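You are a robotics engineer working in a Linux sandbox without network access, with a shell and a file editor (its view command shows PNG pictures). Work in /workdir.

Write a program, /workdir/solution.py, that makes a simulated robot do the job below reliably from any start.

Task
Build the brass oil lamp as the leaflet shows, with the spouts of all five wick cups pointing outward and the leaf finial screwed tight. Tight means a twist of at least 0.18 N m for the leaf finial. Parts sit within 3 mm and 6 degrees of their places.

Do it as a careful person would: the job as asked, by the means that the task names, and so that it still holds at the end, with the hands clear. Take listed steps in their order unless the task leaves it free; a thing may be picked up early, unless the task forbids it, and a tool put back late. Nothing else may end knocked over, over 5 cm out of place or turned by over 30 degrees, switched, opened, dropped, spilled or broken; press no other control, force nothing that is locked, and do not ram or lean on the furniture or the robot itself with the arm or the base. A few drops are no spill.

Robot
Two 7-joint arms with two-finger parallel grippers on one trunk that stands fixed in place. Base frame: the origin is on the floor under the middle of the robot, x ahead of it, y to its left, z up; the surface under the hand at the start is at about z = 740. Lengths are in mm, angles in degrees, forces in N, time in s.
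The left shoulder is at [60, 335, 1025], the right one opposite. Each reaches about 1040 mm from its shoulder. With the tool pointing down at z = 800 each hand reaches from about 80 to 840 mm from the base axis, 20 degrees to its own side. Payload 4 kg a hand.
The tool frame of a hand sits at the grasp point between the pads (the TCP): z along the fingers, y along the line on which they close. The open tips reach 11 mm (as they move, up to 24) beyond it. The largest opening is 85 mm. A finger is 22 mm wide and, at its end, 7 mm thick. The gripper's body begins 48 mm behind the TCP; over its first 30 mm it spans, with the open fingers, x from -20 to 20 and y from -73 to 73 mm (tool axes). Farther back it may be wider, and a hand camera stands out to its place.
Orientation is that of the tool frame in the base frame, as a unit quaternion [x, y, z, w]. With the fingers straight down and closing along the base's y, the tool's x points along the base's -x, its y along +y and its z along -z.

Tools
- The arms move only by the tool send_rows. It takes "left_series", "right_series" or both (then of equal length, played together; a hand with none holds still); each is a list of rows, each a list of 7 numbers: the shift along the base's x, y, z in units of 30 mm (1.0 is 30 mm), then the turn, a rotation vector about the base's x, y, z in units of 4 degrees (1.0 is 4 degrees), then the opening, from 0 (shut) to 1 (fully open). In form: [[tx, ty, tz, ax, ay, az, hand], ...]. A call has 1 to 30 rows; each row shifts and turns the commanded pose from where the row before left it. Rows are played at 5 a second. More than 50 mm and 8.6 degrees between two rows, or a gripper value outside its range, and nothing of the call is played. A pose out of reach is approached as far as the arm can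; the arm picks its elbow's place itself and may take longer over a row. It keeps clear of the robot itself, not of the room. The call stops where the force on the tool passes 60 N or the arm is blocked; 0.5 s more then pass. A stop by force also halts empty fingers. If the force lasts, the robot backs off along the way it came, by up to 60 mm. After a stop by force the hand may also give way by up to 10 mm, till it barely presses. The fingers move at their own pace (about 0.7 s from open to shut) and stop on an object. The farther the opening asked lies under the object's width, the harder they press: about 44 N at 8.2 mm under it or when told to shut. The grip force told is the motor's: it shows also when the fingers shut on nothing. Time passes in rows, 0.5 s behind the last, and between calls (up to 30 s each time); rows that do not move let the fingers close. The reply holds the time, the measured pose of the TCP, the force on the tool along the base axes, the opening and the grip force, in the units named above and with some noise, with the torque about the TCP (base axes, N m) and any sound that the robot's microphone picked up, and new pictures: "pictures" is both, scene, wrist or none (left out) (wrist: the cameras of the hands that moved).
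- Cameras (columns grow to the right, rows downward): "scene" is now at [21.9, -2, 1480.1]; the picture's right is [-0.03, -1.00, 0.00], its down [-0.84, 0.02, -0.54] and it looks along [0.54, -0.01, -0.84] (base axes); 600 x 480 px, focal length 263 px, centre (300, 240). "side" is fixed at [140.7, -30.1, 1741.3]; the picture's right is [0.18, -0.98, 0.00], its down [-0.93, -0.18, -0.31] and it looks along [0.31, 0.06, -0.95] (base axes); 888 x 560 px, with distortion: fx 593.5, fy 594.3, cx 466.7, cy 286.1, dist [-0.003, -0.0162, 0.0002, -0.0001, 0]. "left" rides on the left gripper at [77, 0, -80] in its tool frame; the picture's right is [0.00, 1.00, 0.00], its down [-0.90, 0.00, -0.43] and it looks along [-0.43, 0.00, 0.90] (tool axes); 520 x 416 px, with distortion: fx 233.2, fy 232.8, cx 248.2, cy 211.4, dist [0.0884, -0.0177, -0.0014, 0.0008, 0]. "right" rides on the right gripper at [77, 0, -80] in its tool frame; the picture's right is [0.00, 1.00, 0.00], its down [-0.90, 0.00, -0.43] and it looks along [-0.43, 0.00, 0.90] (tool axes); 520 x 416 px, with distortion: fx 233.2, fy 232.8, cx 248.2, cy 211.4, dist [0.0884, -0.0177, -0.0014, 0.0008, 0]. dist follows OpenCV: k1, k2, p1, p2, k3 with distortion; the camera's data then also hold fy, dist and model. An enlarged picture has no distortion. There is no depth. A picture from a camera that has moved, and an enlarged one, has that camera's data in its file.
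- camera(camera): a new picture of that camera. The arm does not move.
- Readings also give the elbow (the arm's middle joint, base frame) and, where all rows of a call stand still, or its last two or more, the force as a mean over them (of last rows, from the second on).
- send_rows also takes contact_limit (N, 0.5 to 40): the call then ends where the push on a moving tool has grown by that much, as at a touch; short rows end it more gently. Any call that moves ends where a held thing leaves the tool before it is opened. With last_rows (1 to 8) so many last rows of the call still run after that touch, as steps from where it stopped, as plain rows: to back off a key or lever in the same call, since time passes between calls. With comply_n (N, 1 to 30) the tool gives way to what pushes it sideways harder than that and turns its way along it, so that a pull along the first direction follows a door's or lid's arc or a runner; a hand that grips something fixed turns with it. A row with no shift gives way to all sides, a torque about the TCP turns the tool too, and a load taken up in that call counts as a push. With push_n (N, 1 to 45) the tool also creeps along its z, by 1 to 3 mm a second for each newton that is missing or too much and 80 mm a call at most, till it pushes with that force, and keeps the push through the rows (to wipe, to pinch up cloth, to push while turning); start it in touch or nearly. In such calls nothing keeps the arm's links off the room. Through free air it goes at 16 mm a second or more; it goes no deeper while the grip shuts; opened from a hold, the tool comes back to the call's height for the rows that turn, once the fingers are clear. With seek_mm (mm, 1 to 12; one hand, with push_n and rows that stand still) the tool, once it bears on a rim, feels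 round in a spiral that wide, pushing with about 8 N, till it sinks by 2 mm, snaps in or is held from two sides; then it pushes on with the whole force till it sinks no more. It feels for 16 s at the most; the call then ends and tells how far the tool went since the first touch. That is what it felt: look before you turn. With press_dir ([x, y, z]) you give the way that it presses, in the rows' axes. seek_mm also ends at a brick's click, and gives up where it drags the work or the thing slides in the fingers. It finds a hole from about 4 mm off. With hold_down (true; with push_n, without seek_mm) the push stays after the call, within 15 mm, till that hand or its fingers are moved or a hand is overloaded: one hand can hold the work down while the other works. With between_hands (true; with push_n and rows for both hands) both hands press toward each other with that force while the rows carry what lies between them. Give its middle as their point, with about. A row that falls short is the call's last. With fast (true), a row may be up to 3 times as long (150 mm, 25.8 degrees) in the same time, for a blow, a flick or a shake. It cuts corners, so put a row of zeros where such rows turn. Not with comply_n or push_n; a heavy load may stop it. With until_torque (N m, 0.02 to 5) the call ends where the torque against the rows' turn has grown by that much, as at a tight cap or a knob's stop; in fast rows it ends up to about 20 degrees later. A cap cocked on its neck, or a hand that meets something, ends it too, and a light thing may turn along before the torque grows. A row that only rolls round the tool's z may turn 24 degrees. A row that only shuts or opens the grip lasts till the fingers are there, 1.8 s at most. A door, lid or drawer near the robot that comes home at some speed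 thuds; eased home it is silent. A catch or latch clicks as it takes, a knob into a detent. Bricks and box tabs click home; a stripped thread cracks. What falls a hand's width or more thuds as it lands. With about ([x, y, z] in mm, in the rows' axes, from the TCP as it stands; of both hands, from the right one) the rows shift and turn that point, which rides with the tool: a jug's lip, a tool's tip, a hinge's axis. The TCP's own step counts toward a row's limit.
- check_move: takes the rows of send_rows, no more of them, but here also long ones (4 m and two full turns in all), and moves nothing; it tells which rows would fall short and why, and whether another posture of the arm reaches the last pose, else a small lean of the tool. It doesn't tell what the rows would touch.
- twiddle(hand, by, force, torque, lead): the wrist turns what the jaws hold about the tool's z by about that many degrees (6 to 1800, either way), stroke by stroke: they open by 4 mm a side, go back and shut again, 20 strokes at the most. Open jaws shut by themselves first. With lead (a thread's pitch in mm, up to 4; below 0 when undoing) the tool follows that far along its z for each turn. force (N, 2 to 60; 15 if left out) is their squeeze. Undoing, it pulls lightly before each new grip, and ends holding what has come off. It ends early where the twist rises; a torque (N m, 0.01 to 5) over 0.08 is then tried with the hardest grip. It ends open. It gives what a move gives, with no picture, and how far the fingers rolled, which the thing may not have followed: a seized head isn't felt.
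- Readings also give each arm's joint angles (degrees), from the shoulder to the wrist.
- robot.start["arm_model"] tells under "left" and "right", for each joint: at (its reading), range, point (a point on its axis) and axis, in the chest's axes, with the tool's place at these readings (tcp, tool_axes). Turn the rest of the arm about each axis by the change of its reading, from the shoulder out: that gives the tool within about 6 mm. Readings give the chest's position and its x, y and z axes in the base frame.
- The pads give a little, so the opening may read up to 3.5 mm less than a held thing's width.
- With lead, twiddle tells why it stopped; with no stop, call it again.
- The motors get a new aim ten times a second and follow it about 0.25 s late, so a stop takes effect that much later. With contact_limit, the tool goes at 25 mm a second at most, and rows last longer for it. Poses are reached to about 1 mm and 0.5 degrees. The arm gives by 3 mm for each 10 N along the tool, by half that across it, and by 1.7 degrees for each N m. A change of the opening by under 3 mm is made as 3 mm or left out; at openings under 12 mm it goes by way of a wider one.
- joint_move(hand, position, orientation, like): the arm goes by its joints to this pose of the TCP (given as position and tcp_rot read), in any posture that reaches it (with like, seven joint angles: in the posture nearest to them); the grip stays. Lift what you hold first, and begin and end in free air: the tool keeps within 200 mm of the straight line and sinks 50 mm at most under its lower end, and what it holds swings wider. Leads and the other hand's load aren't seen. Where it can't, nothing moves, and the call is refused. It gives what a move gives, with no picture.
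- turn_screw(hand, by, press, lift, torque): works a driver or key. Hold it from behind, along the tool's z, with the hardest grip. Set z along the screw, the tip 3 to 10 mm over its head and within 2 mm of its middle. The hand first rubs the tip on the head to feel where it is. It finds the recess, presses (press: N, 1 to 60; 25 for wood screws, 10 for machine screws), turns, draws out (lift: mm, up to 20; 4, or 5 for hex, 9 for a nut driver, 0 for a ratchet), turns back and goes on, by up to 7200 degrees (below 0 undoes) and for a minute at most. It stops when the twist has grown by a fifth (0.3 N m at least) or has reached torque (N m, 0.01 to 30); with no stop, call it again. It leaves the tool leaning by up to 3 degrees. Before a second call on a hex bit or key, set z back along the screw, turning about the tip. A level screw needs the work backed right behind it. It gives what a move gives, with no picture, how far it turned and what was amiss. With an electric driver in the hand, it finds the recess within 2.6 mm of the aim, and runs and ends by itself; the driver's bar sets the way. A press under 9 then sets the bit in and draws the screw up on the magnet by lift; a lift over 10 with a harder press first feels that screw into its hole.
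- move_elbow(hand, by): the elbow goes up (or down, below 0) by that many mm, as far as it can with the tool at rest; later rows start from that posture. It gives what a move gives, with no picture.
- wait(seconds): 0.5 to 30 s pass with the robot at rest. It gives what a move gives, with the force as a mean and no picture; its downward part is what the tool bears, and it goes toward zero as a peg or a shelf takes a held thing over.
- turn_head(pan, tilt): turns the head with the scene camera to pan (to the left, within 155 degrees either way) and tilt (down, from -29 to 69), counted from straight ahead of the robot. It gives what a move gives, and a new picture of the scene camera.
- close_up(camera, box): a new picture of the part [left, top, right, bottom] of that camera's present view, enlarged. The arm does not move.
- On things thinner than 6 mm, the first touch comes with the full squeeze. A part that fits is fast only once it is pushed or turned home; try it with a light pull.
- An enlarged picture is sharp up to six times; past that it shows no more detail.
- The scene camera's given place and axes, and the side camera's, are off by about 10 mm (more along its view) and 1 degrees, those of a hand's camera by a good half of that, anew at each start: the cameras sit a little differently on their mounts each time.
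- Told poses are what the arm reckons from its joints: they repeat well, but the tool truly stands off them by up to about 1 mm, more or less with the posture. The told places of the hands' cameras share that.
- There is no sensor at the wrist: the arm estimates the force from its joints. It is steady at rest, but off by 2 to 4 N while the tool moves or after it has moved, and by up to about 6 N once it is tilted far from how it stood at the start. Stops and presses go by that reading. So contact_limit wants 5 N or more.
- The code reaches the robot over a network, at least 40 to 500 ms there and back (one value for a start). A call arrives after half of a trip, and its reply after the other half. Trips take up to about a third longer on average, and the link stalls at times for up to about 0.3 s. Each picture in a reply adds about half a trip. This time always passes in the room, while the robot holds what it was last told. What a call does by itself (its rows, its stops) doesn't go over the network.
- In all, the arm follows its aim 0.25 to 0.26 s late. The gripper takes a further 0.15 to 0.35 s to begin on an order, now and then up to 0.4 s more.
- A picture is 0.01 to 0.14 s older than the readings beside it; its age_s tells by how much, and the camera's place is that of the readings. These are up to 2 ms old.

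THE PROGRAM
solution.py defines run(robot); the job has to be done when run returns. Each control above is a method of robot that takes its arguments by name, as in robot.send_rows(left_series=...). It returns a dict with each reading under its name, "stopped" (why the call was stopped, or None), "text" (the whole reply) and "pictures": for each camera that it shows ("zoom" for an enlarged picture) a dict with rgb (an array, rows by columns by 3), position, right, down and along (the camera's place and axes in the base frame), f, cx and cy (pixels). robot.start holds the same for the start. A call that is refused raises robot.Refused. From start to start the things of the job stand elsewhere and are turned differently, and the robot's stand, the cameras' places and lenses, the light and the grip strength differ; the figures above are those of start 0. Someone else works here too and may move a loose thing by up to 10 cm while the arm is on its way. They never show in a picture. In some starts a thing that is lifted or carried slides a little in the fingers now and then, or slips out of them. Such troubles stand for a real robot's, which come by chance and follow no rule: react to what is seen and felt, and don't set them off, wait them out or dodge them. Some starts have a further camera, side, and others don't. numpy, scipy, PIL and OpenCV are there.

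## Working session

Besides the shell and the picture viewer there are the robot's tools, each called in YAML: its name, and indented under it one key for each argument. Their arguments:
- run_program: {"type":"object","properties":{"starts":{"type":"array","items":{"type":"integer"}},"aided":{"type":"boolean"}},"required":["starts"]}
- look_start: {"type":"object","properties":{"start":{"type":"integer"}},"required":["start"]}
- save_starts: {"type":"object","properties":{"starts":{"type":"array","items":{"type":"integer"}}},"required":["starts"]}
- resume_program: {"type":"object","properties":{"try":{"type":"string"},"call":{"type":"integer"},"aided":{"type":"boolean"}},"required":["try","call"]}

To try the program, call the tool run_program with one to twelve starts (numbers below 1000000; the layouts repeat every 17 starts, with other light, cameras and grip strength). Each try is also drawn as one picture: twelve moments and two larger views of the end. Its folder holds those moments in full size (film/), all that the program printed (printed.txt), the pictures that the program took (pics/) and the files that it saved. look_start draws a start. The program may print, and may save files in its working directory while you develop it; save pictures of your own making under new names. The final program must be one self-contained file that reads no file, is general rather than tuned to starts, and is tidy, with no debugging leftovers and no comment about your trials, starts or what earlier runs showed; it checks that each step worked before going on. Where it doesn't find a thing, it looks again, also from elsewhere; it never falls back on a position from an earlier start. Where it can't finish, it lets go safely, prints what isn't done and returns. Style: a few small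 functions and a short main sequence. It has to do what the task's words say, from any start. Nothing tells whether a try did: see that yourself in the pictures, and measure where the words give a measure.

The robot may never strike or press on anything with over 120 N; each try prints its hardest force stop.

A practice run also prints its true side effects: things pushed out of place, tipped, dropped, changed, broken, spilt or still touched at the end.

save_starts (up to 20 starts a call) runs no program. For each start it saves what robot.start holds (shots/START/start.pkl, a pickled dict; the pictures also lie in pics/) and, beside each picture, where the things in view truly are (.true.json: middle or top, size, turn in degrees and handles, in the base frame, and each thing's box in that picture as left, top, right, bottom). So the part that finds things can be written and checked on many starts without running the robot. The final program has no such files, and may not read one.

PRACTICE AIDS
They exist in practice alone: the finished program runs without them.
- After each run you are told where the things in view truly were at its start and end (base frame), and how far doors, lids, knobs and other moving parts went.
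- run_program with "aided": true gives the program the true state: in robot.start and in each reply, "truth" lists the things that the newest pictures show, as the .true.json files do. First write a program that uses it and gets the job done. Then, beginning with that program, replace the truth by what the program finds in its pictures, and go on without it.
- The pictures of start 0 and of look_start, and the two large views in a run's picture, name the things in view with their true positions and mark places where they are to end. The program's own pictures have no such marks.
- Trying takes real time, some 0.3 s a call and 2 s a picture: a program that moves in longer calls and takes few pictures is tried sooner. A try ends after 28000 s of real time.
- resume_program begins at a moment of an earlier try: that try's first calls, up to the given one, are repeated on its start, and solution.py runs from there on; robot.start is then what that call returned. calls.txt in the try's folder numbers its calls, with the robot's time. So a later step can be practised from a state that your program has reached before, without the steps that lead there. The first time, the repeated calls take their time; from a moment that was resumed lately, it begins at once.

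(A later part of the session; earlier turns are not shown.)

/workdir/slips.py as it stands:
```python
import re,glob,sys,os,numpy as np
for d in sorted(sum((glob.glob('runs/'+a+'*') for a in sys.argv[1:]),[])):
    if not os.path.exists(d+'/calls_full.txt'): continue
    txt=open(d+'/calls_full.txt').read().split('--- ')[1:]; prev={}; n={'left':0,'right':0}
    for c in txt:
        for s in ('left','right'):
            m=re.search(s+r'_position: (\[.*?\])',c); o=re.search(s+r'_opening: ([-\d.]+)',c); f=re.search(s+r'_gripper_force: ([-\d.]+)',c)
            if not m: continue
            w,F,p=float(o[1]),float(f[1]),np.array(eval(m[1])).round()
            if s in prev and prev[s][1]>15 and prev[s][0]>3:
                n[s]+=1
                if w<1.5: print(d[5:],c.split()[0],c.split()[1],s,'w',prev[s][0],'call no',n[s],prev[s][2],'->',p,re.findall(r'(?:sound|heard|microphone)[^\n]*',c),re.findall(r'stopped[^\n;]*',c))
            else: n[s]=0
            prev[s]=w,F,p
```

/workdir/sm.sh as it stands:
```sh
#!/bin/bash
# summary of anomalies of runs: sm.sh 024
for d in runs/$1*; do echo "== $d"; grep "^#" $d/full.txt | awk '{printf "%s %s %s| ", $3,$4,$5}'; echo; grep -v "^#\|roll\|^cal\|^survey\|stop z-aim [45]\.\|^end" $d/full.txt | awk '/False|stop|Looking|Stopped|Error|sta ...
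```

run_program:
  starts: [71,80,81,82,83,84,85,86]
  aided: true

```text
start 71: the program ran to its end; ended at 1064 s after 485 calls; force stops 0; side effects: none; picture: runs/028_start71/film.png
truly, at the start (base frame, mm): oil lamp foot middle [596.0, 99.0, 847.0], turned 151.0 degrees; tall baluster middle [385.0, 153.0, 775.0], turned -153.0 degrees; five-armed bracket middle [535.0, 454.0, 760.0], turned -28.0 degrees; short baluster middle [519.0, 249.0, 770.0], turned -69.0 degrees; copper drip saucer middle [553.0, -49.0, 763.0], turned 179.0 degrees; fluted bead middle [643.0, 220.0, 758.0], turned 132.0 degrees; spouted wick cup middle [514.0, -228.0, 765.0], turned -1.0 degrees; spouted wick cup middle [655.0, -120.0, 765.0], turned 86.0 degrees; spouted wick cup middle [630.0, -212.0, 765.0], turned 29.0 degrees; spouted wick cup middle [364.0, 44.0, 765.0], turned -45.0 degrees; spouted wick cup middle [355.0, 430.0, 765.0], turned 163.0 degrees; leaf finial middle [354.0, -165.0, 751.0], turned 175.0 degrees; red felt board middle [508.0, 124.0, 745.0], turned -89.0 degrees
truly, at the end (base frame, mm): oil lamp foot middle [595.0, 99.0, 847.0], turned 150.0 degrees; tall baluster middle [595.0, 99.0, 805.0], turned 86.0 degrees; five-armed bracket middle [591.0, 96.0, 840.0], turned -55.0 degrees; short baluster middle [596.0, 100.0, 870.0], turned -68.0 degrees; copper drip saucer middle [596.0, 99.0, 903.0], turned 14.0 degrees; fluted bead middle [596.0, 100.0, 924.0], turned 132.0 degrees; spouted wick cup middle [542.0, 140.0, 850.0], turned -126.0 degrees; spouted wick cup middle [541.0, 61.0, 850.0], turned -55.0 degrees; spouted wick cup middle [615.0, 35.0, 850.0], turned 20.0 degrees; spouted wick cup middle [617.0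, 162.0, 850.0], turned 162.0 degrees; spouted wick cup middle [662.0, 98.0, 850.0], turned 89.0 degrees; leaf finial middle [595.0, 99.0, 961.0], turned -60.0 degrees
0.07 w4.9
Stopped, as the finial does not get tight. Not fitted: leaf finial
   rest -0.08 w44.1
end t 1063.5 real 1596

start 80: the program ran to its end; ended at 1448 s after 600 calls; force stops 0; side effects: none; picture: runs/028_start80/film.png
truly, at the start (base frame, mm): oil lamp foot middle [487.0, 53.0, 847.0], turned 99.0 degrees; tall baluster middle [328.0, 154.0, 775.0], turned -11.0 degrees; five-armed bracket middle [523.0, 237.0, 760.0], turned 111.0 degrees; short baluster middle [587.0, 104.0, 770.0], turned -14.0 degrees; copper drip saucer middle [582.0, -91.0, 763.0], turned 174.0 degrees; fluted bead middle [503.0, 377.0, 758.0], turned -95.0 degrees; spouted wick cup middle [291.0, -81.0, 755.0], turned -73.0 degrees; spouted wick cup middle [354.0, -258.0, 765.0], turned 134.0 degrees; spouted wick cup middle [429.0, -316.0, 765.0], turned -5.0 degrees; spouted wick cup middle [553.0, -233.0, 765.0], turned -138.0 degrees; spouted wick cup middle [348.0, 350.0, 765.0], turned 139.0 degrees; leaf finial middle [423.0, -56.0, 759.0], turned -32.0 degrees; red felt board middle [451.0, 69.0, 745.0], turned -87.0 degrees; leaflet middle [816.0, 68.0, 873.0], turned -97.0 degrees
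truly, at the end (base frame, mm): oil lamp foot middle [487.0, 54.0, 847.0], turned 98.0 degrees; tall baluster middle [487.0, 54.0, 805.0], turned -8.0 degrees; five-armed bracket middle [493.0, 52.0, 840.0], turned 73.0 degrees; short baluster middle [487.0, 53.0, 870.0], turned -7.0 degrees; copper drip saucer middle [487.0, 54.0, 903.0], turned 113.0 degrees; fluted bead middle [488.0, 54.0, 924.0], turned -96.0 degrees; spouted wick cup middle [551.0, 34.0, 850.0], turned 73.0 degrees; spouted wick cup middle [525.0, 109.0, 850.0], turned 146.0 degrees; spouted wick cup middle [489.0, -13.0, 850.0], turned 2.0 degrees; spouted wick cup middle [446.0, 107.0, 850.0], turned -143.0 degrees; spouted wick cup middle [424.0, 31.0, 850.0], turned -72.0 degrees; leaf finial middle [487.0, 54.0, 960.0], turned 91.0 degrees
 True 0.79 d[-0.3  0.2  0.4] l0.6 yaw0.2
  askew -1.3
  askew 0.1
  askew 0.2
The lamp is built.
end t 1447.9 real 2140

start 81: the program ran to its end; ended at 2647 s after 975 calls; force stops 0; side effects: none; picture: runs/028_start81/film.png
truly, at the start (base frame, mm): oil lamp foot middle [518.0, 66.0, 847.0], turned 79.0 degrees; tall baluster middle [524.0, 231.0, 775.0], turned 83.0 degrees; five-armed bracket middle [555.0, 374.0, 760.0], turned -31.0 degrees; short baluster middle [602.0, 229.0, 770.0], turned -178.0 degrees; copper drip saucer middle [547.0, -74.0, 763.0], turned -70.0 degrees; fluted bead middle [290.0, 159.0, 748.0], turned -35.0 degrees; spouted wick cup middle [432.0, -331.0, 757.0], turned 82.0 degrees; spouted wick cup middle [349.0, -129.0, 765.0], turned -65.0 degrees; spouted wick cup middle [620.0, -153.0, 755.0], turned -169.0 degrees; spouted wick cup middle [322.0, -223.0, 765.0], turned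 130.0 degrees; spouted wick cup middle [355.0, 453.0, 765.0], turned -138.0 degrees; leaf finial middle [626.0, -248.0, 748.0], turned 160.0 degrees; red felt board middle [455.0, 75.0, 745.0], turned -90.0 degrees; leaflet middle [805.0, 32.0, 873.0], turned -76.0 degrees
truly, at the end (base frame, mm): oil lamp foot middle [518.0, 66.0, 847.0], turned 79.0 degrees; tall baluster middle [517.0, 65.0, 805.0], turned 98.0 degrees; five-armed bracket middle [512.0, 68.0, 840.0], turned -114.0 degrees; short baluster middle [518.0, 65.0, 870.0], turned -139.0 degrees; copper drip saucer middle [518.0, 65.0, 903.0], turned -131.0 degrees; fluted bead middle [517.0, 65.0, 924.0], turned 127.0 degrees; spouted wick cup middle [551.0, 7.0, 850.0], turned 32.0 degrees; spouted wick cup middle [525.0, 132.0, 850.0], turned 172.0 degrees; spouted wick cup middle [473.0, 15.0, 850.0], turned -43.0 degrees; spouted wick cup middle [457.0, 93.0, 850.0], turned -113.0 degrees; spouted wick cup middle [583.0, 79.0, 850.0], turned 103.0 degrees; leaf finial middle [518.0, 66.0, 960.0], turned 92.0 degrees
urned in place
  askew 0.5
 insp[422] True 0.75 d[ 0.1 -0.4  0.4] l0.8 yaw0.1
The lamp is built.
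end t 2646.9 real 3770

start 82: the program ran to its end; ended at 2000 s after 758 calls; force stops 0; side effects: none; picture: runs/028_start82/film.png
truly, at the start (base frame, mm): oil lamp foot middle [551.0, 124.0, 847.0], turned -87.0 degrees; tall baluster middle [548.0, 10.0, 775.0], turned 100.0 degrees; five-armed bracket middle [458.0, 568.0, 758.0], turned -128.0 degrees; short baluster middle [427.0, 40.0, 770.0], turned 146.0 degrees; copper drip saucer middle [347.0, 137.0, 760.0], turned 150.0 degrees; fluted bead middle [378.0, 249.0, 758.0], turned 104.0 degrees; spouted wick cup middle [656.0, -122.0, 765.0], turned -22.0 degrees; spouted wick cup middle [490.0, -105.0, 765.0], turned 37.0 degrees; spouted wick cup middle [411.0, -96.0, 765.0], turned -13.0 degrees; spouted wick cup middle [676.0, 13.0, 753.0], turned 136.0 degrees; spouted wick cup middle [392.0, 367.0, 765.0], turned 33.0 degrees; leaf finial middle [497.0, -198.0, 753.0], turned 164.0 degrees; red felt board middle [507.0, 175.0, 745.0], turned -89.0 degrees
truly, at the end (base frame, mm): oil lamp foot middle [541.0, -5.0, 847.0], turned -76.0 degrees; tall baluster middle [541.0, -6.0, 805.0], turned 79.0 degrees; five-armed bracket middle [547.0, -5.0, 840.0], turned 92.0 degrees; short baluster middle [542.0, -5.0, 870.0], turned -150.0 degrees; copper drip saucer middle [541.0, -4.0, 903.0], turned -45.0 degrees; fluted bead middle [542.0, -5.0, 924.0], turned -107.0 degrees; spouted wick cup middle [487.0, 34.0, 850.0], turned -138.0 degrees; spouted wick cup middle [564.0, -68.0, 850.0], turned 19.0 degrees; spouted wick cup middle [560.0, 59.0, 850.0], turned 162.0 degrees; spouted wick cup middle [488.0, -46.0, 850.0], turned -49.0 degrees; spouted wick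 cup middle [608.0, -3.0, 850.0], turned 91.0 degrees; leaf finial middle [541.0, -5.0, 960.0], turned -86.0 degrees
8.7]
 loc[266] True cup 0.69 l0.6 err[ 6.4 -2.7 -1.8] t0 y-124.0
  askew -3.5
The lamp is built.
end t 1999.7 real 2972

start 83: the program ran to its end; ended at 4005 s after 1799 calls; force stops 0; side effects: ol short on the floor; picture: runs/028_start83/film.png
truly, at the start (base frame, mm): oil lamp foot middle [507.0, -3.0, 847.0], turned -142.0 degrees; tall baluster middle [440.0, 142.0, 775.0], turned -144.0 degrees; five-armed bracket middle [489.0, 340.0, 760.0], turned 21.0 degrees; short baluster middle [215.0, 48.0, 753.0], turned 69.0 degrees; copper drip saucer middle [527.0, -169.0, 763.0], turned 12.0 degrees; fluted bead middle [534.0, 176.0, 758.0], turned 64.0 degrees; spouted wick cup middle [245.0, -237.0, 755.0], turned -37.0 degrees; spouted wick cup middle [420.0, -151.0, 765.0], turned 174.0 degrees; spouted wick cup middle [229.0, -160.0, 753.0], turned -91.0 degrees; spouted wick cup middle [416.0, -370.0, 765.0], turned 7.0 degrees; spouted wick cup middle [307.0, 337.0, 765.0], turned 14.0 degrees; leaf finial middle [524.0, -331.0, 759.0], turned 116.0 degrees; red felt board middle [411.0, 1.0, 745.0], turned -90.0 degrees; leaflet middle [766.0, 89.0, 873.0], turned -88.0 degrees
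truly, at the end (base frame, mm): oil lamp foot middle [507.0, -3.0, 847.0], turned -142.0 degrees; tall baluster middle [507.0, -3.0, 805.0], turned -140.0 degrees; five-armed bracket middle [502.0, -6.0, 840.0], turned -67.0 degrees; short baluster middle [408.0, -42.0, 13.0], turned 149.0 degrees; copper drip saucer middle [527.0, -169.0, 763.0], turned 12.0 degrees; fluted bead middle [534.0, 176.0, 758.0], turned 64.0 degrees; spouted wick cup middle [573.0, -18.0, 850.0], turned 77.0 degrees; spouted wick cup middle [514.0, -70.0, 850.0], turned 6.0 degrees; spouted wick cup middle [542.0, 54.0, 850.0], turned 148.0 degrees; spouted wick cup middle [464.0, 47.0, 850.0], turned -139.0 degrees; spouted wick cup middle [446.0, -30.0, 850.0], turned -66.0 degrees; leaf finial middle [323.0, -92.0, 778.0], turned -26.0 degrees
er could be found and reached. Not fitted: short baluster, drip saucer, fluted bead, leaf finial
end t 4004.6 real 5089

start 84: the program ran to its end; ended at 1486 s after 608 calls; force stops 0; side effects: none; picture: runs/028_start84/film.png
truly, at the start (base frame, mm): oil lamp foot middle [406.0, 205.0, 847.0], turned 8.0 degrees; tall baluster middle [588.0, 148.0, 775.0], turned 46.0 degrees; five-armed bracket middle [584.0, 366.0, 760.0], turned -93.0 degrees; short baluster middle [268.0, -59.0, 753.0], turned -95.0 degrees; copper drip saucer middle [464.0, -50.0, 763.0], turned -22.0 degrees; fluted bead middle [523.0, 244.0, 758.0], turned 101.0 degrees; spouted wick cup middle [593.0, 231.0, 765.0], turned -4.0 degrees; spouted wick cup middle [635.0, 51.0, 760.0], turned -104.0 degrees; spouted wick cup middle [425.0, -195.0, 765.0], turned -89.0 degrees; spouted wick cup middle [607.0, -216.0, 765.0], turned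 71.0 degrees; spouted wick cup middle [326.0, 372.0, 765.0], turned 42.0 degrees; leaf finial middle [364.0, -249.0, 759.0], turned 122.0 degrees; red felt board middle [459.0, 94.0, 745.0], turned -89.0 degrees; leaflet middle [778.0, 172.0, 873.0], turned -89.0 degrees
truly, at the end (base frame, mm): oil lamp foot middle [403.0, 205.0, 847.0], turned 7.0 degrees; tall baluster middle [403.0, 205.0, 805.0], turned 61.0 degrees; five-armed bracket middle [403.0, 199.0, 840.0], turned -5.0 degrees; short baluster middle [403.0, 205.0, 870.0], turned 127.0 degrees; copper drip saucer middle [403.0, 204.0, 903.0], turned 53.0 degrees; fluted bead middle [403.0, 204.0, 924.0], turned -92.0 degrees; spouted wick cup middle [368.0, 262.0, 850.0], turned -139.0 degrees; spouted wick cup middle [447.0, 255.0, 850.0], turned 138.0 degrees; spouted wick cup middle [338.0, 189.0, 850.0], turned -76.0 degrees; spouted wick cup middle [465.0, 179.0, 850.0], turned 68.0 degrees; spouted wick cup middle [398.0, 138.0, 850.0], turned -5.0 degrees; leaf finial middle [403.0, 205.0, 960.0], turned -72.0 degrees
 err[ 1.3 -3.4 -0.6] t0 y-148.0
  roll -9 z875.3 tw-0.04 j7 -109 
  askew 1.2
The lamp is built.
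end t 1486.0 real 2223

start 85: the program ran to its end; ended at 1448 s after 557 calls; force stops 0; side effects: none; picture: runs/028_start85/film.png
truly, at the start (base frame, mm): oil lamp foot middle [382.0, -72.0, 847.0], turned 154.0 degrees; tall baluster middle [403.0, 192.0, 775.0], turned -131.0 degrees; five-armed bracket middle [646.0, 231.0, 760.0], turned -179.0 degrees; short baluster middle [307.0, 211.0, 753.0], turned -75.0 degrees; copper drip saucer middle [625.0, -230.0, 763.0], turned -6.0 degrees; fluted bead middle [451.0, 112.0, 758.0], turned 35.0 degrees; spouted wick cup middle [382.0, 121.0, 765.0], turned -176.0 degrees; spouted wick cup middle [523.0, -78.0, 765.0], turned -115.0 degrees; spouted wick cup middle [374.0, -314.0, 765.0], turned -102.0 degrees; spouted wick cup middle [375.0, -239.0, 765.0], turned 56.0 degrees; spouted wick cup middle [476.0, 174.0, 765.0], turned 160.0 degrees; leaf finial middle [501.0, -233.0, 759.0], turned 118.0 degrees; red felt board middle [503.0, -45.0, 745.0], turned -91.0 degrees
truly, at the end (base frame, mm): oil lamp foot middle [412.0, -12.0, 847.0], turned 153.0 degrees; tall baluster middle [412.0, -12.0, 805.0], turned 48.0 degrees; five-armed bracket middle [413.0, -6.0, 840.0], turned 170.0 degrees; short baluster middle [412.0, -11.0, 870.0], turned -68.0 degrees; copper drip saucer middle [413.0, -12.0, 903.0], turned -127.0 degrees; fluted bead middle [413.0, -12.0, 924.0], turned 34.0 degrees; spouted wick cup middle [423.0, 54.0, 850.0], turned 170.0 degrees; spouted wick cup middle [478.0, -3.0, 850.0], turned 97.0 degrees; spouted wick cup middle [441.0, -72.0, 850.0], turned 26.0 degrees; spouted wick cup middle [353.0, 19.0, 850.0], turned -117.0 degrees; spouted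 wick cup middle [364.0, -59.0, 850.0], turned -46.0 degrees; leaf finial middle [412.0, -12.0, 960.0], turned -14.0 degrees
] True 0.80 d[0.1 0.  0.8] l0.5 yaw-0.0
  askew -1.3
  askew -0.7
  askew 0.2
The lamp is built.
end t 1447.5 real 2110

start 86: the program ran to its end; ended at 1575 s after 703 calls; force stops 0; side effects: none; picture: runs/028_start86/film.png
truly, at the start (base frame, mm): oil lamp foot middle [388.0, 15.0, 847.0], turned -169.0 degrees; tall baluster middle [557.0, 245.0, 775.0], turned -105.0 degrees; five-armed bracket middle [579.0, -16.0, 760.0], turned -164.0 degrees; short baluster middle [455.0, -155.0, 770.0], turned 93.0 degrees; copper drip saucer middle [554.0, -175.0, 763.0], turned -112.0 degrees; fluted bead middle [668.0, 227.0, 752.0], turned 98.0 degrees; spouted wick cup middle [384.0, 167.0, 765.0], turned 77.0 degrees; spouted wick cup middle [321.0, -270.0, 755.0], turned -127.0 degrees; spouted wick cup middle [498.0, -326.0, 765.0], turned 100.0 degrees; spouted wick cup middle [332.0, -109.0, 755.0], turned -36.0 degrees; spouted wick cup middle [374.0, 328.0, 765.0], turned 178.0 degrees; leaf finial middle [614.0, -339.0, 759.0], turned 115.0 degrees; red felt board middle [505.0, -4.0, 745.0], turned -90.0 degrees
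truly, at the end (base frame, mm): oil lamp foot middle [421.0, 36.0, 847.0], turned -171.0 degrees; tall baluster middle [421.0, 36.0, 805.0], turned 67.0 degrees; five-armed bracket middle [416.0, 34.0, 840.0], turned -69.0 degrees; short baluster middle [420.0, 36.0, 870.0], turned 92.0 degrees; copper drip saucer middle [422.0, 36.0, 903.0], turned -114.0 degrees; fluted bead middle [421.0, 35.0, 924.0], turned -21.0 degrees; spouted wick cup middle [379.0, 88.0, 850.0], turned -138.0 degrees; spouted wick cup middle [425.0, -31.0, 850.0], turned 2.0 degrees; spouted wick cup middle [359.0, 12.0, 850.0], turned -70.0 degrees; spouted wick cup middle [458.0, 92.0, 850.0], turned 145.0 degrees; spouted wick cup middle [486.0, 19.0, 850.0], turned 77.0 degrees; leaf finial middle [421.0, 36.0, 960.0], turned -19.0 degrees
rue 0.76 d[ 0.4 -0.   1. ] l0.6 yaw-0.7
  askew -2.8
  askew 1.4
  askew -0.6
The lamp is built.
end t 1575.1 real 2318
```

```bash
cd /workdir; cp /tmp/lamp_025.py solution.py; ./sm.sh 028 | cut -c1-700; python3 slips.py 028 | cut -c1-220
```

```text
== runs/028_start71
bead/0 lU(-12,-12) c10| finial/95 rL(15,12) c28| finial/97 rU(29,-68) c24| tall/0 rS(45,45) c10| bracket/0 lS(33,33) c12| cup/1 rS(-1,-0) c4| cup/1 lS(-1,-0) c3| cup/1 rS(-11,-12) c6| cup/4 rS(-8,-12) c5| cup/1 lS(-0,-0) c7| short/1 lS(32,33) c6| saucer/0 lS(0,-0) c1| saucer/0 lS(0,-0) c1| saucer/0 lS(0,-0) c3| bead/1 lS(1,-0) c10| finial/1 lS(1,-0) c4| 
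 loc[45] False finial 0.59 l0.0 err[ 1.3  0.3 -0.5] t0 y175.0
 loc[78] False saucer 0.80 l0.0 err[9.7 5.8 0.6] t0 y179.0
Looking again, as the drip saucer is no longer where it was.
 lamp[81] 0.51 [594.9  99. ] err[-1.1  0.   0. ] t0 y151.0
Stopped, as the finial does not get tight. Not fitted: leaf finial
== runs/028_start80
short/1 lU(-1,-0) c5| finial/103 lL(1,-10) c8| finial/101 rU(38,-63) c28| tall/0 rS(45,45) c10| bracket/0 lS(33,33) c12| bracket/0 rS(33,33) c11| bracket/0 lS(33,33) c12| cup/1 lS(-1,-0) c2| cup/2 rS(2,-0) c3| cup/1 lS(-12,-12) c5| cup/1 lS(13,12) c5| cup/13 rS(-13,-0) c5| cup/2 rS(2,-0) c1| short/0 rS(33,33) c7| saucer/0 rS(-0,-0) c2| bead/0 lS(-0,-0) c12| finial/1 lS(-1,-0) c2| cup/0 lS(12,12) c4| cup/2 lS(10,12) c7| 
 loc[46] False finial 0.68 l100.6 err[ 0.6  0.2 -0.3] t101 y-2.0
 loc[49] True finial 0.49 l0.0 err[ 0.2 -0.7  0.6] t0 y-130.0
Looking again, as the fingers shut to 0 mm on a width of 27 mm.
Looking again, as the fingers shut to 30 mm on a width of 27 mm.
 loc[153] False cup 0.78 l1.7 err[ 0.4  5.1 -0.4] t0 y-5.0
 screwed True 0.4 j[  33.3   29.8    0.8   78.2   -0.1   72.  -122.1]
== runs/028_start81
cup/65 rU(-3,-68) c20| cup/65 rU(-2,-63) c26| finial/102 rL(1,0) c28| finial/102 rU(39,-63) c28| cup/64 rU(1,-63) c47| tall/0 lS(45,45) c10| bracket/0 lS(33,33) c11| bracket/0 lS(33,33) c11| cup/0 lS(-0,-0) c4| cup/1 lS(-1,-0) c1| cup/2 rS(-1,-0) c3| cup/2 lS(-10,-12) c3| cup/1 rS(13,12) c6| cup/1 lS(-1,-0) c7| short/0 lS(33,33) c7| short/92 lS(-59,33) c26| short/92 lS(-29,63) c30| saucer/0 lS(-0,-0) c3| bead/1 lS(-23,-24) c15| finial/1 lS(-1,-0) c2| cup/0 lS(12,12) c7| cup/1 lS(11,12) c14| 
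 loc[48] False cup 0.68 l64.5 err[ 2.1 -5.2  1.4] t65 y-169.0
 loc[57] False finial 0.51 l0.0 err[ 0.6 -0.9 -0. ] t0 y-99.0
Looking again, as the five-armed bracket slipped out of the fingers.
Looking again, as the wick cup slipped out of the fingers.
Looking again, as the left arm could not swing: stopped (left hand): the held thing left the tool; the commanded pose is
  stop z-aim 8.3 step4 F[ 1.8  1.3 -2.5] stopped in row 9 (left hand): the force 
Looking again, as the fingers met something on their way down.
  tighten False
  tighten False
 screwed True -0.3 j[  29.9   33.1   -1.3   72.8    2.1   74.7 -122.6]
== runs/028_start82
cup/65 rL(18,15) c23| cup/65 rU(41,-24) c19| finial/88 rL(2,-2) c25| finial/103 rU(35,-68) c30| tall/0 rS(-63,-63) c13| bracket/7 lS(26,33) c14| cup/1 lS(1,-0) c1| cup/1 lS(-0,-0) c1| cup/0 rS(-0,-0) c3| cup/1 rS(-12,-12) c6| cup/1 lS(1,-0) c4| cup/59 lS(-26,33) c15| cup/91 rL(1,-25) c27| cup/65 lS(-18,45) c29| cup/4 rS(-4,-0) c2| short/0 rS(33,33) c8| saucer/18 rS(8,24) c8| bead/1 lS(13,12) c13| finial/1 lS(-1,-0) c2| cup/0 rS(12,12) c9| 
 loc[40] False cup 0.74 l64.9 err[-2.6  2.2  3.1] t65 y33.0
 loc[46] False finial 0.73 l102.8 err[ 0.4 -0.4 -0.1] t102 y2.0
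Looking again, as the right arm could not swing: stopped (right hand): the held thing left the tool; the commanded pose 
Looking again, as the wick cup is no longer where it was.
 insp[212] False 0.74 d[0. 0. 0.] l0.2 yaw-11.1
 screwed True -0.7 j[  32.9   40.8   -3.6   58.4    1.9   80.5 -128.8]
== runs/028_start83
short/92 rL(10,10) c7| short/109 rL(-7,10) c16| short/92 lU(29,-63) c12| cup/65 rL(15,15) c13| cup/64 rU(19,-45) c9| finial/102 rL(12,2) c10| finial/98 rL(-8,-2) c6| finial/101 lU(38,-63) c21| tall/0 lS(45,45) c9| bracket/0 lS(33,33) c10| cup/1 lS(1,-0) c1| cup/1 lS(1,-0) c2| cup/1 lS(-1,-0) c2| cup/2 rS(-2,-0) c4| cup/0 lS(24,24) c8| cup/0 lU(33,33) c8| cup/0 lS(-0,-0) c2| short/109 rL(-2,-22) c24| short/163 rL(-57,22) c18| short/168 lL(-36,43) c13| short/90 rL(33,3) c17| short/87 rL(-45,-0) c21| 
Looking again, as the right arm could not swing: stopped (right hand): the held thing left the tool; the commanded pose 
Looking again, as the left arm could not swing: stopped (left hand): the held thing left the tool; the commanded pose is
 loc[157] False cup 0.69 l63.9 err[-1.2 -3.5  4.1] t65 y-175.0
  stop z-aim 20.4 step4 F[-2.6  1.8 -1.7] stopped in row 1 (right hand): the held 
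 down False 24.4 F[-2.6  1.8 -1.7]
Looking again, as the wick cup slipped out of the fingers.
 loc[251] False finial 0.80 l100.9 err[ 0.1 -0.   0.7] t101 y161.0
 loc[254] False finial 0.58 l0.0 err[ 1.5  0.5 -0.4] t0 y-26.0
 insp[266] False 0.82 d[0. 0. 0.] l0.8 yaw-5.7
Looking again, as the short baluster is no longer where it was.
Looking again, as the short baluster is no longer where it was.
Looking again, as the short baluster is no longer where it was.
Looking again, as the short baluster is no longer where it was.
Looking again, as the short baluster is no longer where it was.
Stopped, as no short baluster could be found and reached. Not fitted: short baluster, drip saucer, fluted bead, leaf fin
== runs/028_start84
bead/0 lU(-0,-0) c4| cup/66 lL(14,16) c16| cup/64 lU(6,-57) c11| cup/65 lU(7,-57) c24| short/92 lL(-2,-2) c8| short/92 rU(35,-57) c15| finial/103 rL(13,2) c11| finial/102 lU(39,-63) c29| tall/0 lS(45,45) c9| tall/0 lS(45,45) c14| bracket/0 lS(33,33) c15| cup/0 lS(12,12) c5| cup/0 lS(0,-0) c1| cup/1 lS(-0,-0) c1| cup/2 lS(-2,-0) c3| cup/1 rS(-1,-0) c5| short/0 rS(33,33) c6| saucer/0 rS(-0,-0) c5| bead/1 lS(-12,-12) c11| finial/2 lS(0,-0) c5| finial/0 lS(-0,-0) c6| cup/0 lS(12,12) c8| 
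 loc[40] False cup 0.67 l64.2 err[-6.2 -0.8 -0.7] t65 y151.0
 loc[41] False cup 0.77 l65.1 err[-5.5 -3.6 -0.5] t65 y151.0
 loc[53] False finial 0.76 l101.5 err[-0.8 -0.   0.8] t102 y162.0
Looking again, as the tall baluster is no longer where it was.
 loc[135] False finial 0.69 l0.0 err[-3.9 -1.3  0.4] t0 y20.0
  tighten False
 screwed True -0.3 j[  23.5   11.6    4.5  106.2   -1.4   61.9 -124.9]
== runs/028_start85
bead/1 lU(-1,-0) c9| cup/1 lU(-1,-0) c9| finial/105 rL(3,-10) c11| finial/100 rU(32,-68) c31| short/92 lL(-2,-2) c16| short/92 lU(29,-63) c16| tall/0 lS(45,45) c9| bracket/0 lS(33,33) c15| cup/2 lS(2,-0) c3| cup/0 lS(-0,-0) c1| cup/0 rS(-12,-12) c5| cup/0 lS(0,-0) c3| cup/8 rS(-7,-0) c4| short/0 rS(33,33) c7| saucer/0 rS(-0,-0) c5| bead/0 lS(-0,-0) c12| finial/0 rS(-0,-0) c3| cup/0 rS(12,12) c4| cup/2 rS(10,12) c7| 
 loc[46] False finial 0.73 l100.1 err[ 1.4 -0.8 -2.4] t101 y-121.0
 screwed True 0.6 j[ 44.2  25.7   3.6  85.3  -1.6  69.4 123.7]
== runs/028_start86
cup/65 rU(7,-57) c18| cup/65 rU(-2,-63) c21| cup/65 rU(-7,-68) c24| cup/65 rU(-5,-68) c26| finial/101 rL(11,2) c14| finial/101 rL(1,-0) c15| finial/101 rU(33,-68) c33| tall/0 lS(45,45) c11| bracket/0 lS(33,33) c11| cup/0 lS(-0,-0) c3| cup/0 rS(0,-0) c7| cup/1 lS(-1,-0) c3| cup/0 rS(-0,-0) c4| cup/0 lS(-0,-0) c5| cup/1 rS(0,-0) c1| cup/66 lU(-2,-68) c29| cup/65 lU(-3,-68) c29| cup/0 lS(-0,-0) c4| short/1 lS(34,33) c7| saucer/0 rS(0,-0) c6| bead/35 lS(-11,-45) c21| finial/2 rS(-2,-0) c6| cup/0 lS(12,12) c6| cup/2 lS(10,12) c7| 
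 loc[35] False cup 0.63 l64.7 err[0.4 6.3 2.3] t65 y-36.0
 loc[39] False cup 0.59 l64.6 err[ 1.9 -4.6  2.5] t65 y-127.0
Looking again, as the wick cup slipped out of the fingers.
Looking again, as the left arm could not swing: stopped (left hand): the held thing left the tool; the commanded pose is
 loc[145] False cup 0.67 l65.2 err[ 1.6 -3.4  4. ] t65 y-111.0
  stop z-aim 6.8 step1.0 F[0.4 0.2 0. ] stopped in row 14 (right hand): the forc
 screwed True 2.2 j[ 42.9  31.2  -1.7  76.   -1.6  73.5 116. ]
028_start81 192 send_rows left w 26.7 call no 1 [558. 373. 782.] -> [556. 374. 831.] [] ['stopped in row 5 (left hand): the held thing left the tool']
028_start81 529 joint_move left w 24.9 call no 2 [604. 236. 853.] -> [580. 157. 931.] [] ['stopped (left hand): the held thing left the tool']
028_start83 61 joint_move right w 24.8 call no 2 [214.  49. 834.] -> [276.  91. 838.] [] ['stopped (right hand): the held thing left the tool']
028_start83 133 joint_move left w 24.8 call no 4 [257.  73. 894.] -> [252.  57. 889.] ['heard: thud'] ['stopped (left hand): the held thing left the tool']
```

```bash
cd /workdir; tail -42 runs/028_start71/full.txt | cut -c1-150; for s in 80 81 82 84 85 86; do echo "== $s"; grep -A30 INJECT runs/028_start$s/full.txt | cut -c1-110 | head -22; done
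```

```text
 seat[72] 0.79 d[ 0.4 -0.2  0.4]
 seated True -0.7 F[-0.6 -1.2  5.2]
  askew 0.7
 insp[73] True 0.83 d[-0.5 -0.3  0.4] l0.5 yaw0.4
#285 t615 short/1 lS(32,33) c6 w27g0
 loc[74] True short 0.77 l0.0 err[-0.5 -0.2  0.3] t0 y-69.0
 hand[75] w24.9 0.80 d[-0.  -1.  -0.1 -0.  -0.  -0. ] l0.2 err[-0.7  0.1 -0. ] t0 y-68.0
 tip[76] 0.80 d[-0.7  0.1  0.1]
 seated True 0.1 F[-1.5  0.1  4.1]
 insp[77] True 0.76 d[0.3 0.2 0.2] l0.2 
#310 t657 saucer/0 lS(0,-0) c1 w24g0
 loc[78] False saucer 0.80 l0.0 err[9.7 5.8 0.6] t0 y179.0
#315 t669 saucer/0 lS(0,-0) c1 w24g0
Looking again, as the drip saucer is no longer where it was.
 lamp[81] 0.51 [594.9  99. ] err[-1.1  0.   0. ] t0 y151.0
  askew 0.2
  askew 1.2
  askew 1.8
  askew -0.2
  askew 2.9
survey 733.3 sau/0:0.86 bea/1:0.81 fin/1:0.66 []
 stock ['saucer'] 5 cups
#360 t733 saucer/0 lS(0,-0) c3 w24g0
 loc[112] True saucer 0.78 l0.0 err[-0.3  0.5  0.5] t0 y179.0
 hand[113] w23.2 0.85 d[ 0.2  0.8  0.4  0.  -0.   0.1] l0.1 err[-0.9 -0.2  0.7] t0 y14.0
 tip[114] 0.74 d[ 0.5 -0.3  0.3]
 seated True 0.3 F[-2.4  0.6  4.4]
 insp[115] True 0.78 d[ 0.3 -0.1  0.4] l0.2 
#383 t799 bead/1 lS(1,-0) c10 w27g1
 loc[116] True bead 0.80 l0.0 err[-0.7  0.5  0.5] t0 y132.0
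 hand[117] w26.7 0.88 d[-0.4 -0.2  0.3 -0.  -0.  -0. ] l0.1 err[-0.8  0.7  0.7] t0 y132.0
 tip[118] 0.76 d[ 1.1 -0.2 -0. ]
 seated True 0.1 F[-1.7 -1.8  3.7]
 insp[119] True 0.79 d[ 0.   0.8 -0. ] l0.4 
#407 t842 finial/1 lS(1,-0) c4 w5g0
 loc[120] True finial 0.66 l0.0 err[-0.6  0.7  0.3] t0 y175.0
 hand[121] w4.9 0.71 d[-0.5 -0.5  0.8  0.  -0.   2.1] l0.2 err[-0.5  0.3  0. ] t0 y120.0
 tip[122] 0.70 d[0.7 0.1 0.2]
   rest 0.07 w4.9
Stopped, as the finial does not get tight. Not fitted: leaf finial
   rest -0.08 w44.1
end t 1063.5 real 1596
== 80
INJECT 14 [522.3 105.1]
 loc[174] True cup 0.78 l0.6 err[-3.  -3.2 -0.7] t0 y146.0
  askew -1.6
  askew -13.9
  askew 0.3
#577 t1403 cup/2 lS(10,12) c7 w42g0
 loc[180] True cup 0.82 l0.5 err[-3.8 -2.4 -0.5] t0 y132.0
 hand[181] w41.6 0.81 d[-0.2 -0.1 -0.2  0.   0.   0.3] l0.5 err[-4.  -2.5 -0.3] t0 y132.0
  askew -14.4
  askew -14.4
  turned in place
  askew -0.1
 insp[182] True 0.79 d[-0.3  0.2  0.4] l0.6 yaw0.2
  askew -1.3
  askew 0.1
  askew 0.2
The lamp is built.
end t 1447.9 real 2140
== 81
INJECT -20 [578.8  76.9]
 loc[414] True cup 0.74 l0.8 err[-4.3 -1.9 -0.4] t0 y103.0
  askew 19.7
#950 t2597 cup/1 lS(11,12) c14 w42g0
 loc[420] True cup 0.74 l0.6 err[-3.3 -3.6 -0.2] t0 y122.0
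 hand[421] w40.8 0.73 d[ 0.4 -0.4  0.1 -0.2  0.  -0.9] l0.6 err[-3.2 -3.  -0.4] t1 y123.0
  askew 20.4
  askew 20.4
  turned in place
  askew 0.5
 insp[422] True 0.75 d[ 0.1 -0.4  0.4] l0.8 yaw0.1
The lamp is built.
end t 2646.9 real 3770
== 82
INJECT 14 [492.6  28.7]
 loc[266] True cup 0.69 l0.6 err[ 6.4 -2.7 -1.8] t0 y-124.0
  askew -3.5
The lamp is built.
end t 1999.7 real 2972
== 84
INJECT -9 [372.4 259.1]
 loc[140] True cup 0.74 l0.8 err[ 1.3 -3.4 -0.6] t0 y-148.0
  roll -9 z875.3 tw-0.04 j7 -109 
  askew 1.2
The lamp is built.
end t 1486.0 real 2223
== 85
INJECT 7 [439.2 -69.2]
 loc[100] True cup 0.80 l0.6 err[-2.5  3.7 -0.5] t0 y26.0
  roll 7 z875.2 tw0.18 j7 -85 
  askew -1.5
  askew -1.1
  askew -6.2
#534 t1398 cup/2 rS(10,12) c7 w42g0
 loc[106] True cup 0.79 l0.6 err[-1.9  4.2 -0.3] t0 y20.0
 hand[107] w41.6 0.70 d[-0.1 -0.2  0.2  0.   0.  -0.1] l0.6 err[-1.8  4.4 -0.5] t0 y20.0
  askew -6.3
  roll -6 z875.2 tw0.1 j7 -82 
  askew -6.3
  turned in place
  askew -0.1
 insp[108] True 0.80 d[0.1 0.  0.8] l0.5 yaw-0.0
  askew -1.3
  askew -0.7
  askew 0.2
The lamp is built.
end t 1447.5 real 2110
== 86
INJECT -9 [451.   90.3]
 loc[169] True cup 0.78 l0.7 err[-3.6 -3.8 -0. ] t0 y147.0
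  roll -9 z875.5 tw0.05 j7 -79 
  askew -2.8
  askew 1.4
  askew 10.8
#678 t1532 cup/2 lS(10,12) c7 w42g0
 loc[175] True cup 0.77 l0.7 err[-2.6 -4.2  0.1] t0 y156.0
 hand[176] w41.6 0.69 d[-0.  -0.1  0.2 -0.1 -0.  -0.3] l0.7 err[-2.7 -4.2 -0.1] t1 y156.0
  askew 11.0
  askew 11.0
  turned in place
  askew -0.4
 insp[177] True 0.76 d[ 0.4 -0.   1. ] l0.6 yaw-0.7
  askew -2.8
  askew 1.4
  askew -0.6
The lamp is built.
end t 1575.1 real 2318
```

```bash
cd /workdir; cat cs.py; python3 cs.py 028_start71 420 485 | cut -c1-150
```

```text
"""python3 cs.py RUNDIR first last : compact list of calls"""
import sys,re,glob
d=glob.glob('runs/'+sys.argv[1]+'*')[0]; a,b=map(int,sys.argv[2:4])
for blk in open(d+'/calls_full.txt').read().split('--- ')[1:]:
    n=int(blk.split()[0])
    if not a<=n<=b: continue
    head=blk.split('\n')[0]; side='left' if 'left' in head else 'right'
    g=lambda k:(re.search(rf'^{k}: (.*)$',blk,re.M) or [0,''])[1]
    head=re.sub(r"'orientation.*|'like.*|\{|\}|'|_series|send_rows ",'',head); head=re.sub(r'(\d\.\d\d)\d+',r'\1',head)
    extra=[l[:110] for l in blk.split('\n')[1:] if l and not re.match(r'(left|right|t:|chest|head)',l)]
    print(head[:95],'|',g('t'),g(side+'_position'),'w',g(side+'_opening'),g(side+'_gripper_force'),'F',g(side+'_ft_force'),*extra)
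421 left: (1, [-0.06, 0.2, 0.0, -0.04, 0.05, -0.04, 0.0]) | 881.0 [595.6, 100.0, 1048.5] w 4.9 32.6 F [0.3, -0.7, -1.5]
422 left: (4, [0.0, -0.0, -1.63, 0.07, -0.05, 0.08, 0.0]) | 882.4 [595.9, 100.6, 999.0] w 4.9 32.9 F [-0.3, 0.4, 0.3]
423 left: (1, [-0.01, -0.02, 0.02, -0.07, -0.07, -0.07, 0.0]) | 883.2 [595.4, 100.1, 1000.1] w 4.9 32.4 F [-1.1, -0.4, 1.8]
424 left: (16, [0.0, 0.0, -0.52, 0.0, 0.0, 0.0, 0.0]), contact_limit: 6 | 886.9 [595.8, 99.3, 988.8] w 4.9 32.4 F [-1.6, -0.5, 5.8]
425 left: (4, [0.0, 0.0, 0.0, 0.0, 0.0, 0.0, 0.0]) | 888.3 [595.8, 99.3, 988.8] w 4.9 32.3 F [-1.7, -0.3, 5.8]
426 left: (23, [0.0, 0.0, 0.0, 0.0, 0.0, -45.0, 0.0]), until_torque: 0.3 | 893.5 [597.1, 98.0, 988.2] w 4.9 32.7 F [2.0, -4.7, 6.5]
427 left: (1, [0.0, 0.0, 0.0, 0.0, 0.0, 0.0, 0.52]) | 895.2 [597.1, 97.9, 988.2] w 44.1 0.2 F [-0.9, -1.9, 1.0]
428 left: (23, [0.0, 0.0, 0.0, 0.0, 0.0, 45.0, 11.91]) | 900.4 [594.9, 99.5, 983.9] w 44.1 0.0 F [-0.1, 0.5, 1.2]
429 left: (1, [0.0, 0.0, -0.02, 0.0, 0.0, 0.0, 0.52]) | 901.2 [595.5, 99.7, 983.5] w 44.1 0.1 F [-0.6, -0.8, -0.3]
430 left: (1, [0.0, 0.0, 0.0, 0.0, 0.0, 0.0, 0.0]) | 903.0 [595.5, 99.7, 983.6] w 4.9 32.4 F [-0.3, -0.8, -0.1]
431 left: (23, [0.0, 0.0, 0.0, 0.0, 0.0, -44.99, 0.0]), until_torque: 0.3 | 909.0 [596.9, 97.8, 983.1] w 4.9 32.0 F [3.5, -4.2, 1.7]
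432 left: (1, [0.0, 0.0, 0.0, 0.0, 0.0, 0.0, 0.52]) | 910.8 [596.9, 97.7, 983.1] w 44.1 0.1 F [-1.2, -1.9, 1.5]
433 left: (23, [0.0, 0.0, 0.0, 0.0, 0.0, 45.0, 11.91]) | 916.0 [595.1, 99.2, 983.0] w 44.1 0.0 F [-1.4, 0.1, 1.8]
434 left: (1, [0.0, 0.0, -0.02, 0.0, 0.0, 0.0, 0.52]) | 916.7 [595.4, 99.6, 983.2] w 44.1 0.0 F [-0.9, 0.2, 1.5]
435 left: (1, [0.0, 0.0, 0.0, 0.0, 0.0, 0.0, 0.0]) | 918.6 [595.4, 99.7, 982.7] w 4.9 32.2 F [-1.6, -0.9, 0.2]
436 left: (23, [0.0, 0.0, 0.0, 0.0, 0.0, -45.09, 0.0]), until_torque: 0.3 | 923.8 [596.4, 98.2, 982.3] w 5.2 32.4 F [1.1, -6.0, 0.0]
437 left: (1, [0.0, 0.0, 0.0, 0.0, 0.0, 0.0, 0.52]) | 925.5 [596.6, 98.0, 982.3] w 44.1 0.0 F [-1.4, -0.5, 1.0]
438 left: (23, [0.0, 0.0, 0.0, 0.0, 0.0, 45.0, 11.91]) | 930.7 [595.4, 99.4, 982.6] w 44.1 0.1 F [-1.3, -0.9, 0.1]
439 left: (1, [0.0, 0.0, -0.02, 0.0, 0.0, 0.0, 0.52]) | 931.5 [595.6, 99.7, 982.4] w 44.1 0.0 F [-1.3, -0.9, 0.2]
440 left: (1, [0.0, 0.0, 0.0, 0.0, 0.0, 0.0, 0.0]) | 933.4 [595.2, 99.4, 982.3] w 4.9 33.0 F [-2.5, -1.2, 1.0]
441 left: (23, [0.0, 0.0, 0.0, 0.0, 0.0, -44.99, 0.0]), until_torque: 0.3 | 939.3 [596.4, 98.5, 981.9] w 4.9 32.6 F [1.8, -0.9, 1.2]
442 left: (1, [0.0, 0.0, 0.0, 0.0, 0.0, 0.0, 0.52]) | 940.7 [595.3, 99.4, 982.5] w 44.1 0.1 F [-2.9, -1.0, 1.4]
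443 left: (23, [0.0, 0.0, 0.0, 0.0, 0.0, 45.0, 11.91]) | 945.9 [595.5, 99.4, 982.2] w 44.1 0.1 F [-1.4, 0.1, 0.4]
444 left: (1, [0.0, 0.0, -0.02, 0.0, 0.0, 0.0, 0.52]) | 946.6 [595.6, 99.5, 982.1] w 44.1 0.1 F [-1.3, 0.5, 0.1]
445 left: (1, [0.0, 0.0, 0.0, 0.0, 0.0, 0.0, 0.0]) | 948.0 [595.3, 99.4, 982.1] w 4.9 32.5 F [-2.3, 0.3, 1.1]
446 left: (23, [0.0, 0.0, 0.0, 0.0, 0.0, -45.13, 0.0]), until_torque: 0.3 | 953.5 [596.0, 98.5, 981.4] w 4.9 32.4 F [-0.3, -1.0, 1.3]
447 left: (1, [0.0, 0.0, 0.0, 0.0, 0.0, 0.0, 0.52]) | 954.9 [595.9, 99.5, 981.3] w 44.1 0.0 F [-1.1, 0.8, 0.7]
448 left: (23, [0.0, 0.0, 0.0, 0.0, 0.0, 45.0, 11.91]) | 960.1 [595.5, 99.9, 981.7] w 44.1 0.1 F [-0.4, -0.2, 1.7]
449 left: (1, [0.0, 0.0, -0.02, 0.0, 0.0, 0.0, 0.52]) | 960.8 [595.5, 99.7, 981.3] w 44.1 0.1 F [-0.8, -0.1, 1.4]
450 left: (1, [0.0, 0.0, 0.0, 0.0, 0.0, 0.0, 0.0]) | 962.4 [595.1, 99.5, 981.2] w 4.9 32.6 F [-1.7, 0.3, 1.7]
451 left: (23, [0.0, 0.0, 0.0, 0.0, 0.0, -44.99, 0.0]), until_torque: 0.3 | 968.0 [596.2, 98.2, 980.5] w 4.9 32.4 F [3.0, -4.3, 2.3]
452 left: (1, [0.0, 0.0, 0.0, 0.0, 0.0, 0.0, 0.52]) | 969.3 [595.9, 99.8, 981.4] w 44.1 0.1 F [-1.3, -1.7, 2.6]
453 left: (23, [0.0, 0.0, 0.0, 0.0, 0.0, 45.0, 11.91]) | 974.5 [595.3, 100.1, 980.6] w 44.1 0.0 F [-1.3, -1.5, 0.5]
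454 left: (1, [0.0, 0.0, -0.02, 0.0, 0.0, 0.0, 0.52]) | 975.3 [595.7, 99.8, 980.1] w 44.1 0.1 F [-1.4, -1.3, 0.1]
455 left: (1, [0.0, 0.0, 0.0, 0.0, 0.0, 0.0, 0.0]) | 976.8 [595.2, 99.3, 980.1] w 4.9 32.6 F [-2.6, -1.9, -0.6]
456 left: (23, [0.0, 0.0, 0.0, 0.0, 0.0, -45.0, 0.0]), until_torque: 0.3 | 982.0 [596.0, 98.6, 979.4] w 5.2 32.3 F [0.6, -2.9, 1.8]
457 left: (1, [0.0, 0.0, 0.0, 0.0, 0.0, 0.0, 0.52]) | 983.4 [595.8, 99.6, 980.5] w 44.1 0.1 F [-0.6, -0.7, -0.5]
458 left: (23, [0.0, 0.0, 0.0, 0.0, 0.0, 45.0, 11.91]) | 988.5 [595.2, 100.1, 980.5] w 44.1 0.1 F [-1.5, -1.2, 0.6]
459 left: (1, [0.0, 0.0, -0.02, 0.0, 0.0, 0.0, 0.52]) | 989.3 [595.2, 100.1, 979.7] w 44.1 0.0 F [-0.8, -2.2, 0.1]
460 left: (1, [0.0, 0.0, 0.0, 0.0, 0.0, 0.0, 0.0]) | 990.7 [595.2, 99.5, 979.6] w 4.9 32.5 F [-0.9, -2.0, 0.5]
461 left: (23, [0.0, 0.0, 0.0, 0.0, 0.0, -45.06, 0.0]), until_torque: 0.3 | 995.9 [596.0, 98.9, 978.8] w 4.9 32.4 F [0.2, -1.7, 1.4]
462 left: (1, [0.0, 0.0, 0.0, 0.0, 0.0, 0.0, 0.52]) | 997.3 [595.9, 99.8, 980.0] w 44.1 0.1 F [-1.6, 0.1, 1.1]
463 left: (23, [0.0, 0.0, 0.0, 0.0, 0.0, 45.0, 11.91]) | 1002.5 [595.1, 99.5, 979.9] w 44.1 0.1 F [-1.1, -0.3, 1.5]
464 left: (1, [0.0, 0.0, -0.02, 0.0, 0.0, 0.0, 0.52]) | 1003.2 [595.2, 99.6, 978.9] w 44.1 0.1 F [-0.3, 0.1, 1.2]
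465 left: (1, [0.0, 0.0, 0.0, 0.0, 0.0, 0.0, 0.0]) | 1004.6 [595.0, 99.5, 978.7] w 4.9 32.7 F [-1.5, -0.3, 0.8]
466 left: (23, [0.0, 0.0, 0.0, 0.0, 0.0, -44.96, 0.0]), until_torque: 0.3 | 1009.8 [596.1, 98.5, 978.2] w 5.2 32.8 F [-0.2, -3.4, -0.9]
467 left: (1, [0.0, 0.0, 0.0, 0.0, 0.0, 0.0, 0.52]) | 1011.1 [595.8, 99.7, 979.1] w 44.1 0.0 F [0.3, -2.2, 0.8]
468 left: (23, [0.0, 0.0, 0.0, 0.0, 0.0, 45.0, 11.91]) | 1016.3 [595.3, 99.3, 979.0] w 44.1 0.0 F [-2.3, -0.3, 1.6]
469 left: (1, [0.0, 0.0, -0.02, 0.0, 0.0, 0.0, 0.52]) | 1017.1 [595.5, 99.6, 978.9] w 44.1 0.1 F [-2.3, -0.2, 1.6]
470 left: (1, [0.0, 0.0, 0.0, 0.0, 0.0, 0.0, 0.0]) | 1018.6 [595.2, 99.2, 978.8] w 4.9 31.9 F [-2.2, -0.8, 1.8]
471 left: (23, [0.0, 0.0, 0.0, 0.0, 0.0, -45.02, 0.0]), until_torque: 0.3 | 1026.2 [595.9, 99.0, 978.1] w 5.2 32.9 F [-0.8, -3.3, -1.6]
472 left: (1, [0.0, 0.0, 0.0, 0.0, 0.0, 0.0, 0.52]) | 1027.6 [595.7, 100.0, 978.3] w 44.1 0.1 F [-2.2, 0.6, 2.0]
473 left: (23, [0.0, 0.0, 0.0, 0.0, 0.0, 45.0, 11.91]) | 1032.7 [595.9, 99.6, 978.6] w 44.1 0.0 F [-1.4, -1.4, -0.7]
474 left: (1, [0.0, 0.0, -0.02, 0.0, 0.0, 0.0, 0.52]) | 1033.5 [595.4, 99.4, 978.6] w 44.1 0.0 F [-0.1, 0.5, 2.4]
475 left: (1, [0.0, 0.0, 0.0, 0.0, 0.0, 0.0, 0.0]) | 1035.4 [595.2, 99.3, 978.1] w 4.9 32.6 F [-2.8, 0.3, 1.8]
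476 left: (23, [0.0, 0.0, 0.0, 0.0, 0.0, -45.02, 0.0]), until_torque: 0.3 | 1040.9 [595.5, 99.1, 977.5] w 4.9 32.5 F [-3.0, -4.3, 1.6]
477 left: (1, [0.0, 0.0, 0.0, 0.0, 0.0, 0.0, 0.52]) | 1042.3 [595.6, 99.7, 978.6] w 44.1 0.0 F [-2.7, -0.8, 0.5]
478 left: (23, [0.0, 0.0, 0.0, 0.0, 0.0, 45.0, 11.91]) | 1047.5 [595.4, 99.3, 978.3] w 44.1 0.1 F [0.2, -0.6, 1.0]
479 left: (1, [0.0, 0.0, -0.02, 0.0, 0.0, 0.0, 0.52]) | 1048.2 [595.7, 99.6, 976.9] w 44.1 0.0 F [-0.2, -0.8, 0.2]
480 left: (1, [0.0, 0.0, 0.0, 0.0, 0.0, 0.0, 0.0]) | 1049.6 [595.2, 99.4, 977.0] w 4.9 32.0 F [-1.4, -1.9, 0.0]
481 left: (1, [0.0, 0.0, 0.0, 0.0, 0.0, 0.0, 0.52]) | 1051.2 [595.2, 99.5, 977.1] w 44.1 0.1 F [-1.0, -1.2, -0.7]
482 left: (4, [0.0, 0.0, 0.0, 0.0, 0.0, 0.0, 2.07]) | 1052.5 [595.2, 99.5, 977.0] w 44.1 0.0 F [-1.0, -1.4, -0.6]
483 left: (2, [0.0, 0.0, 1.93, 0.0, 0.0, 0.0, 1.04]) | 1054.3 [595.6, 99.8, 1034.5] w 44.1 0.0 F [1.8, -0.4, 2.4]
484 joint_move hand: left, position: [174.16, 335.0, 1209.84],  | 1062.2 [174.4, 335.0, 1209.2] w 44.1 0.0 F [0.3, -1.3, 1.4]
485 right: (4, [0.0, 0.0, 0.0, 0.0, 0.0, 0.0, 2.64]) | 1063.5 [174.0, -334.9, 1209.8] w 56.0 0.2 F [0.5, -1.2, -1.3]
```

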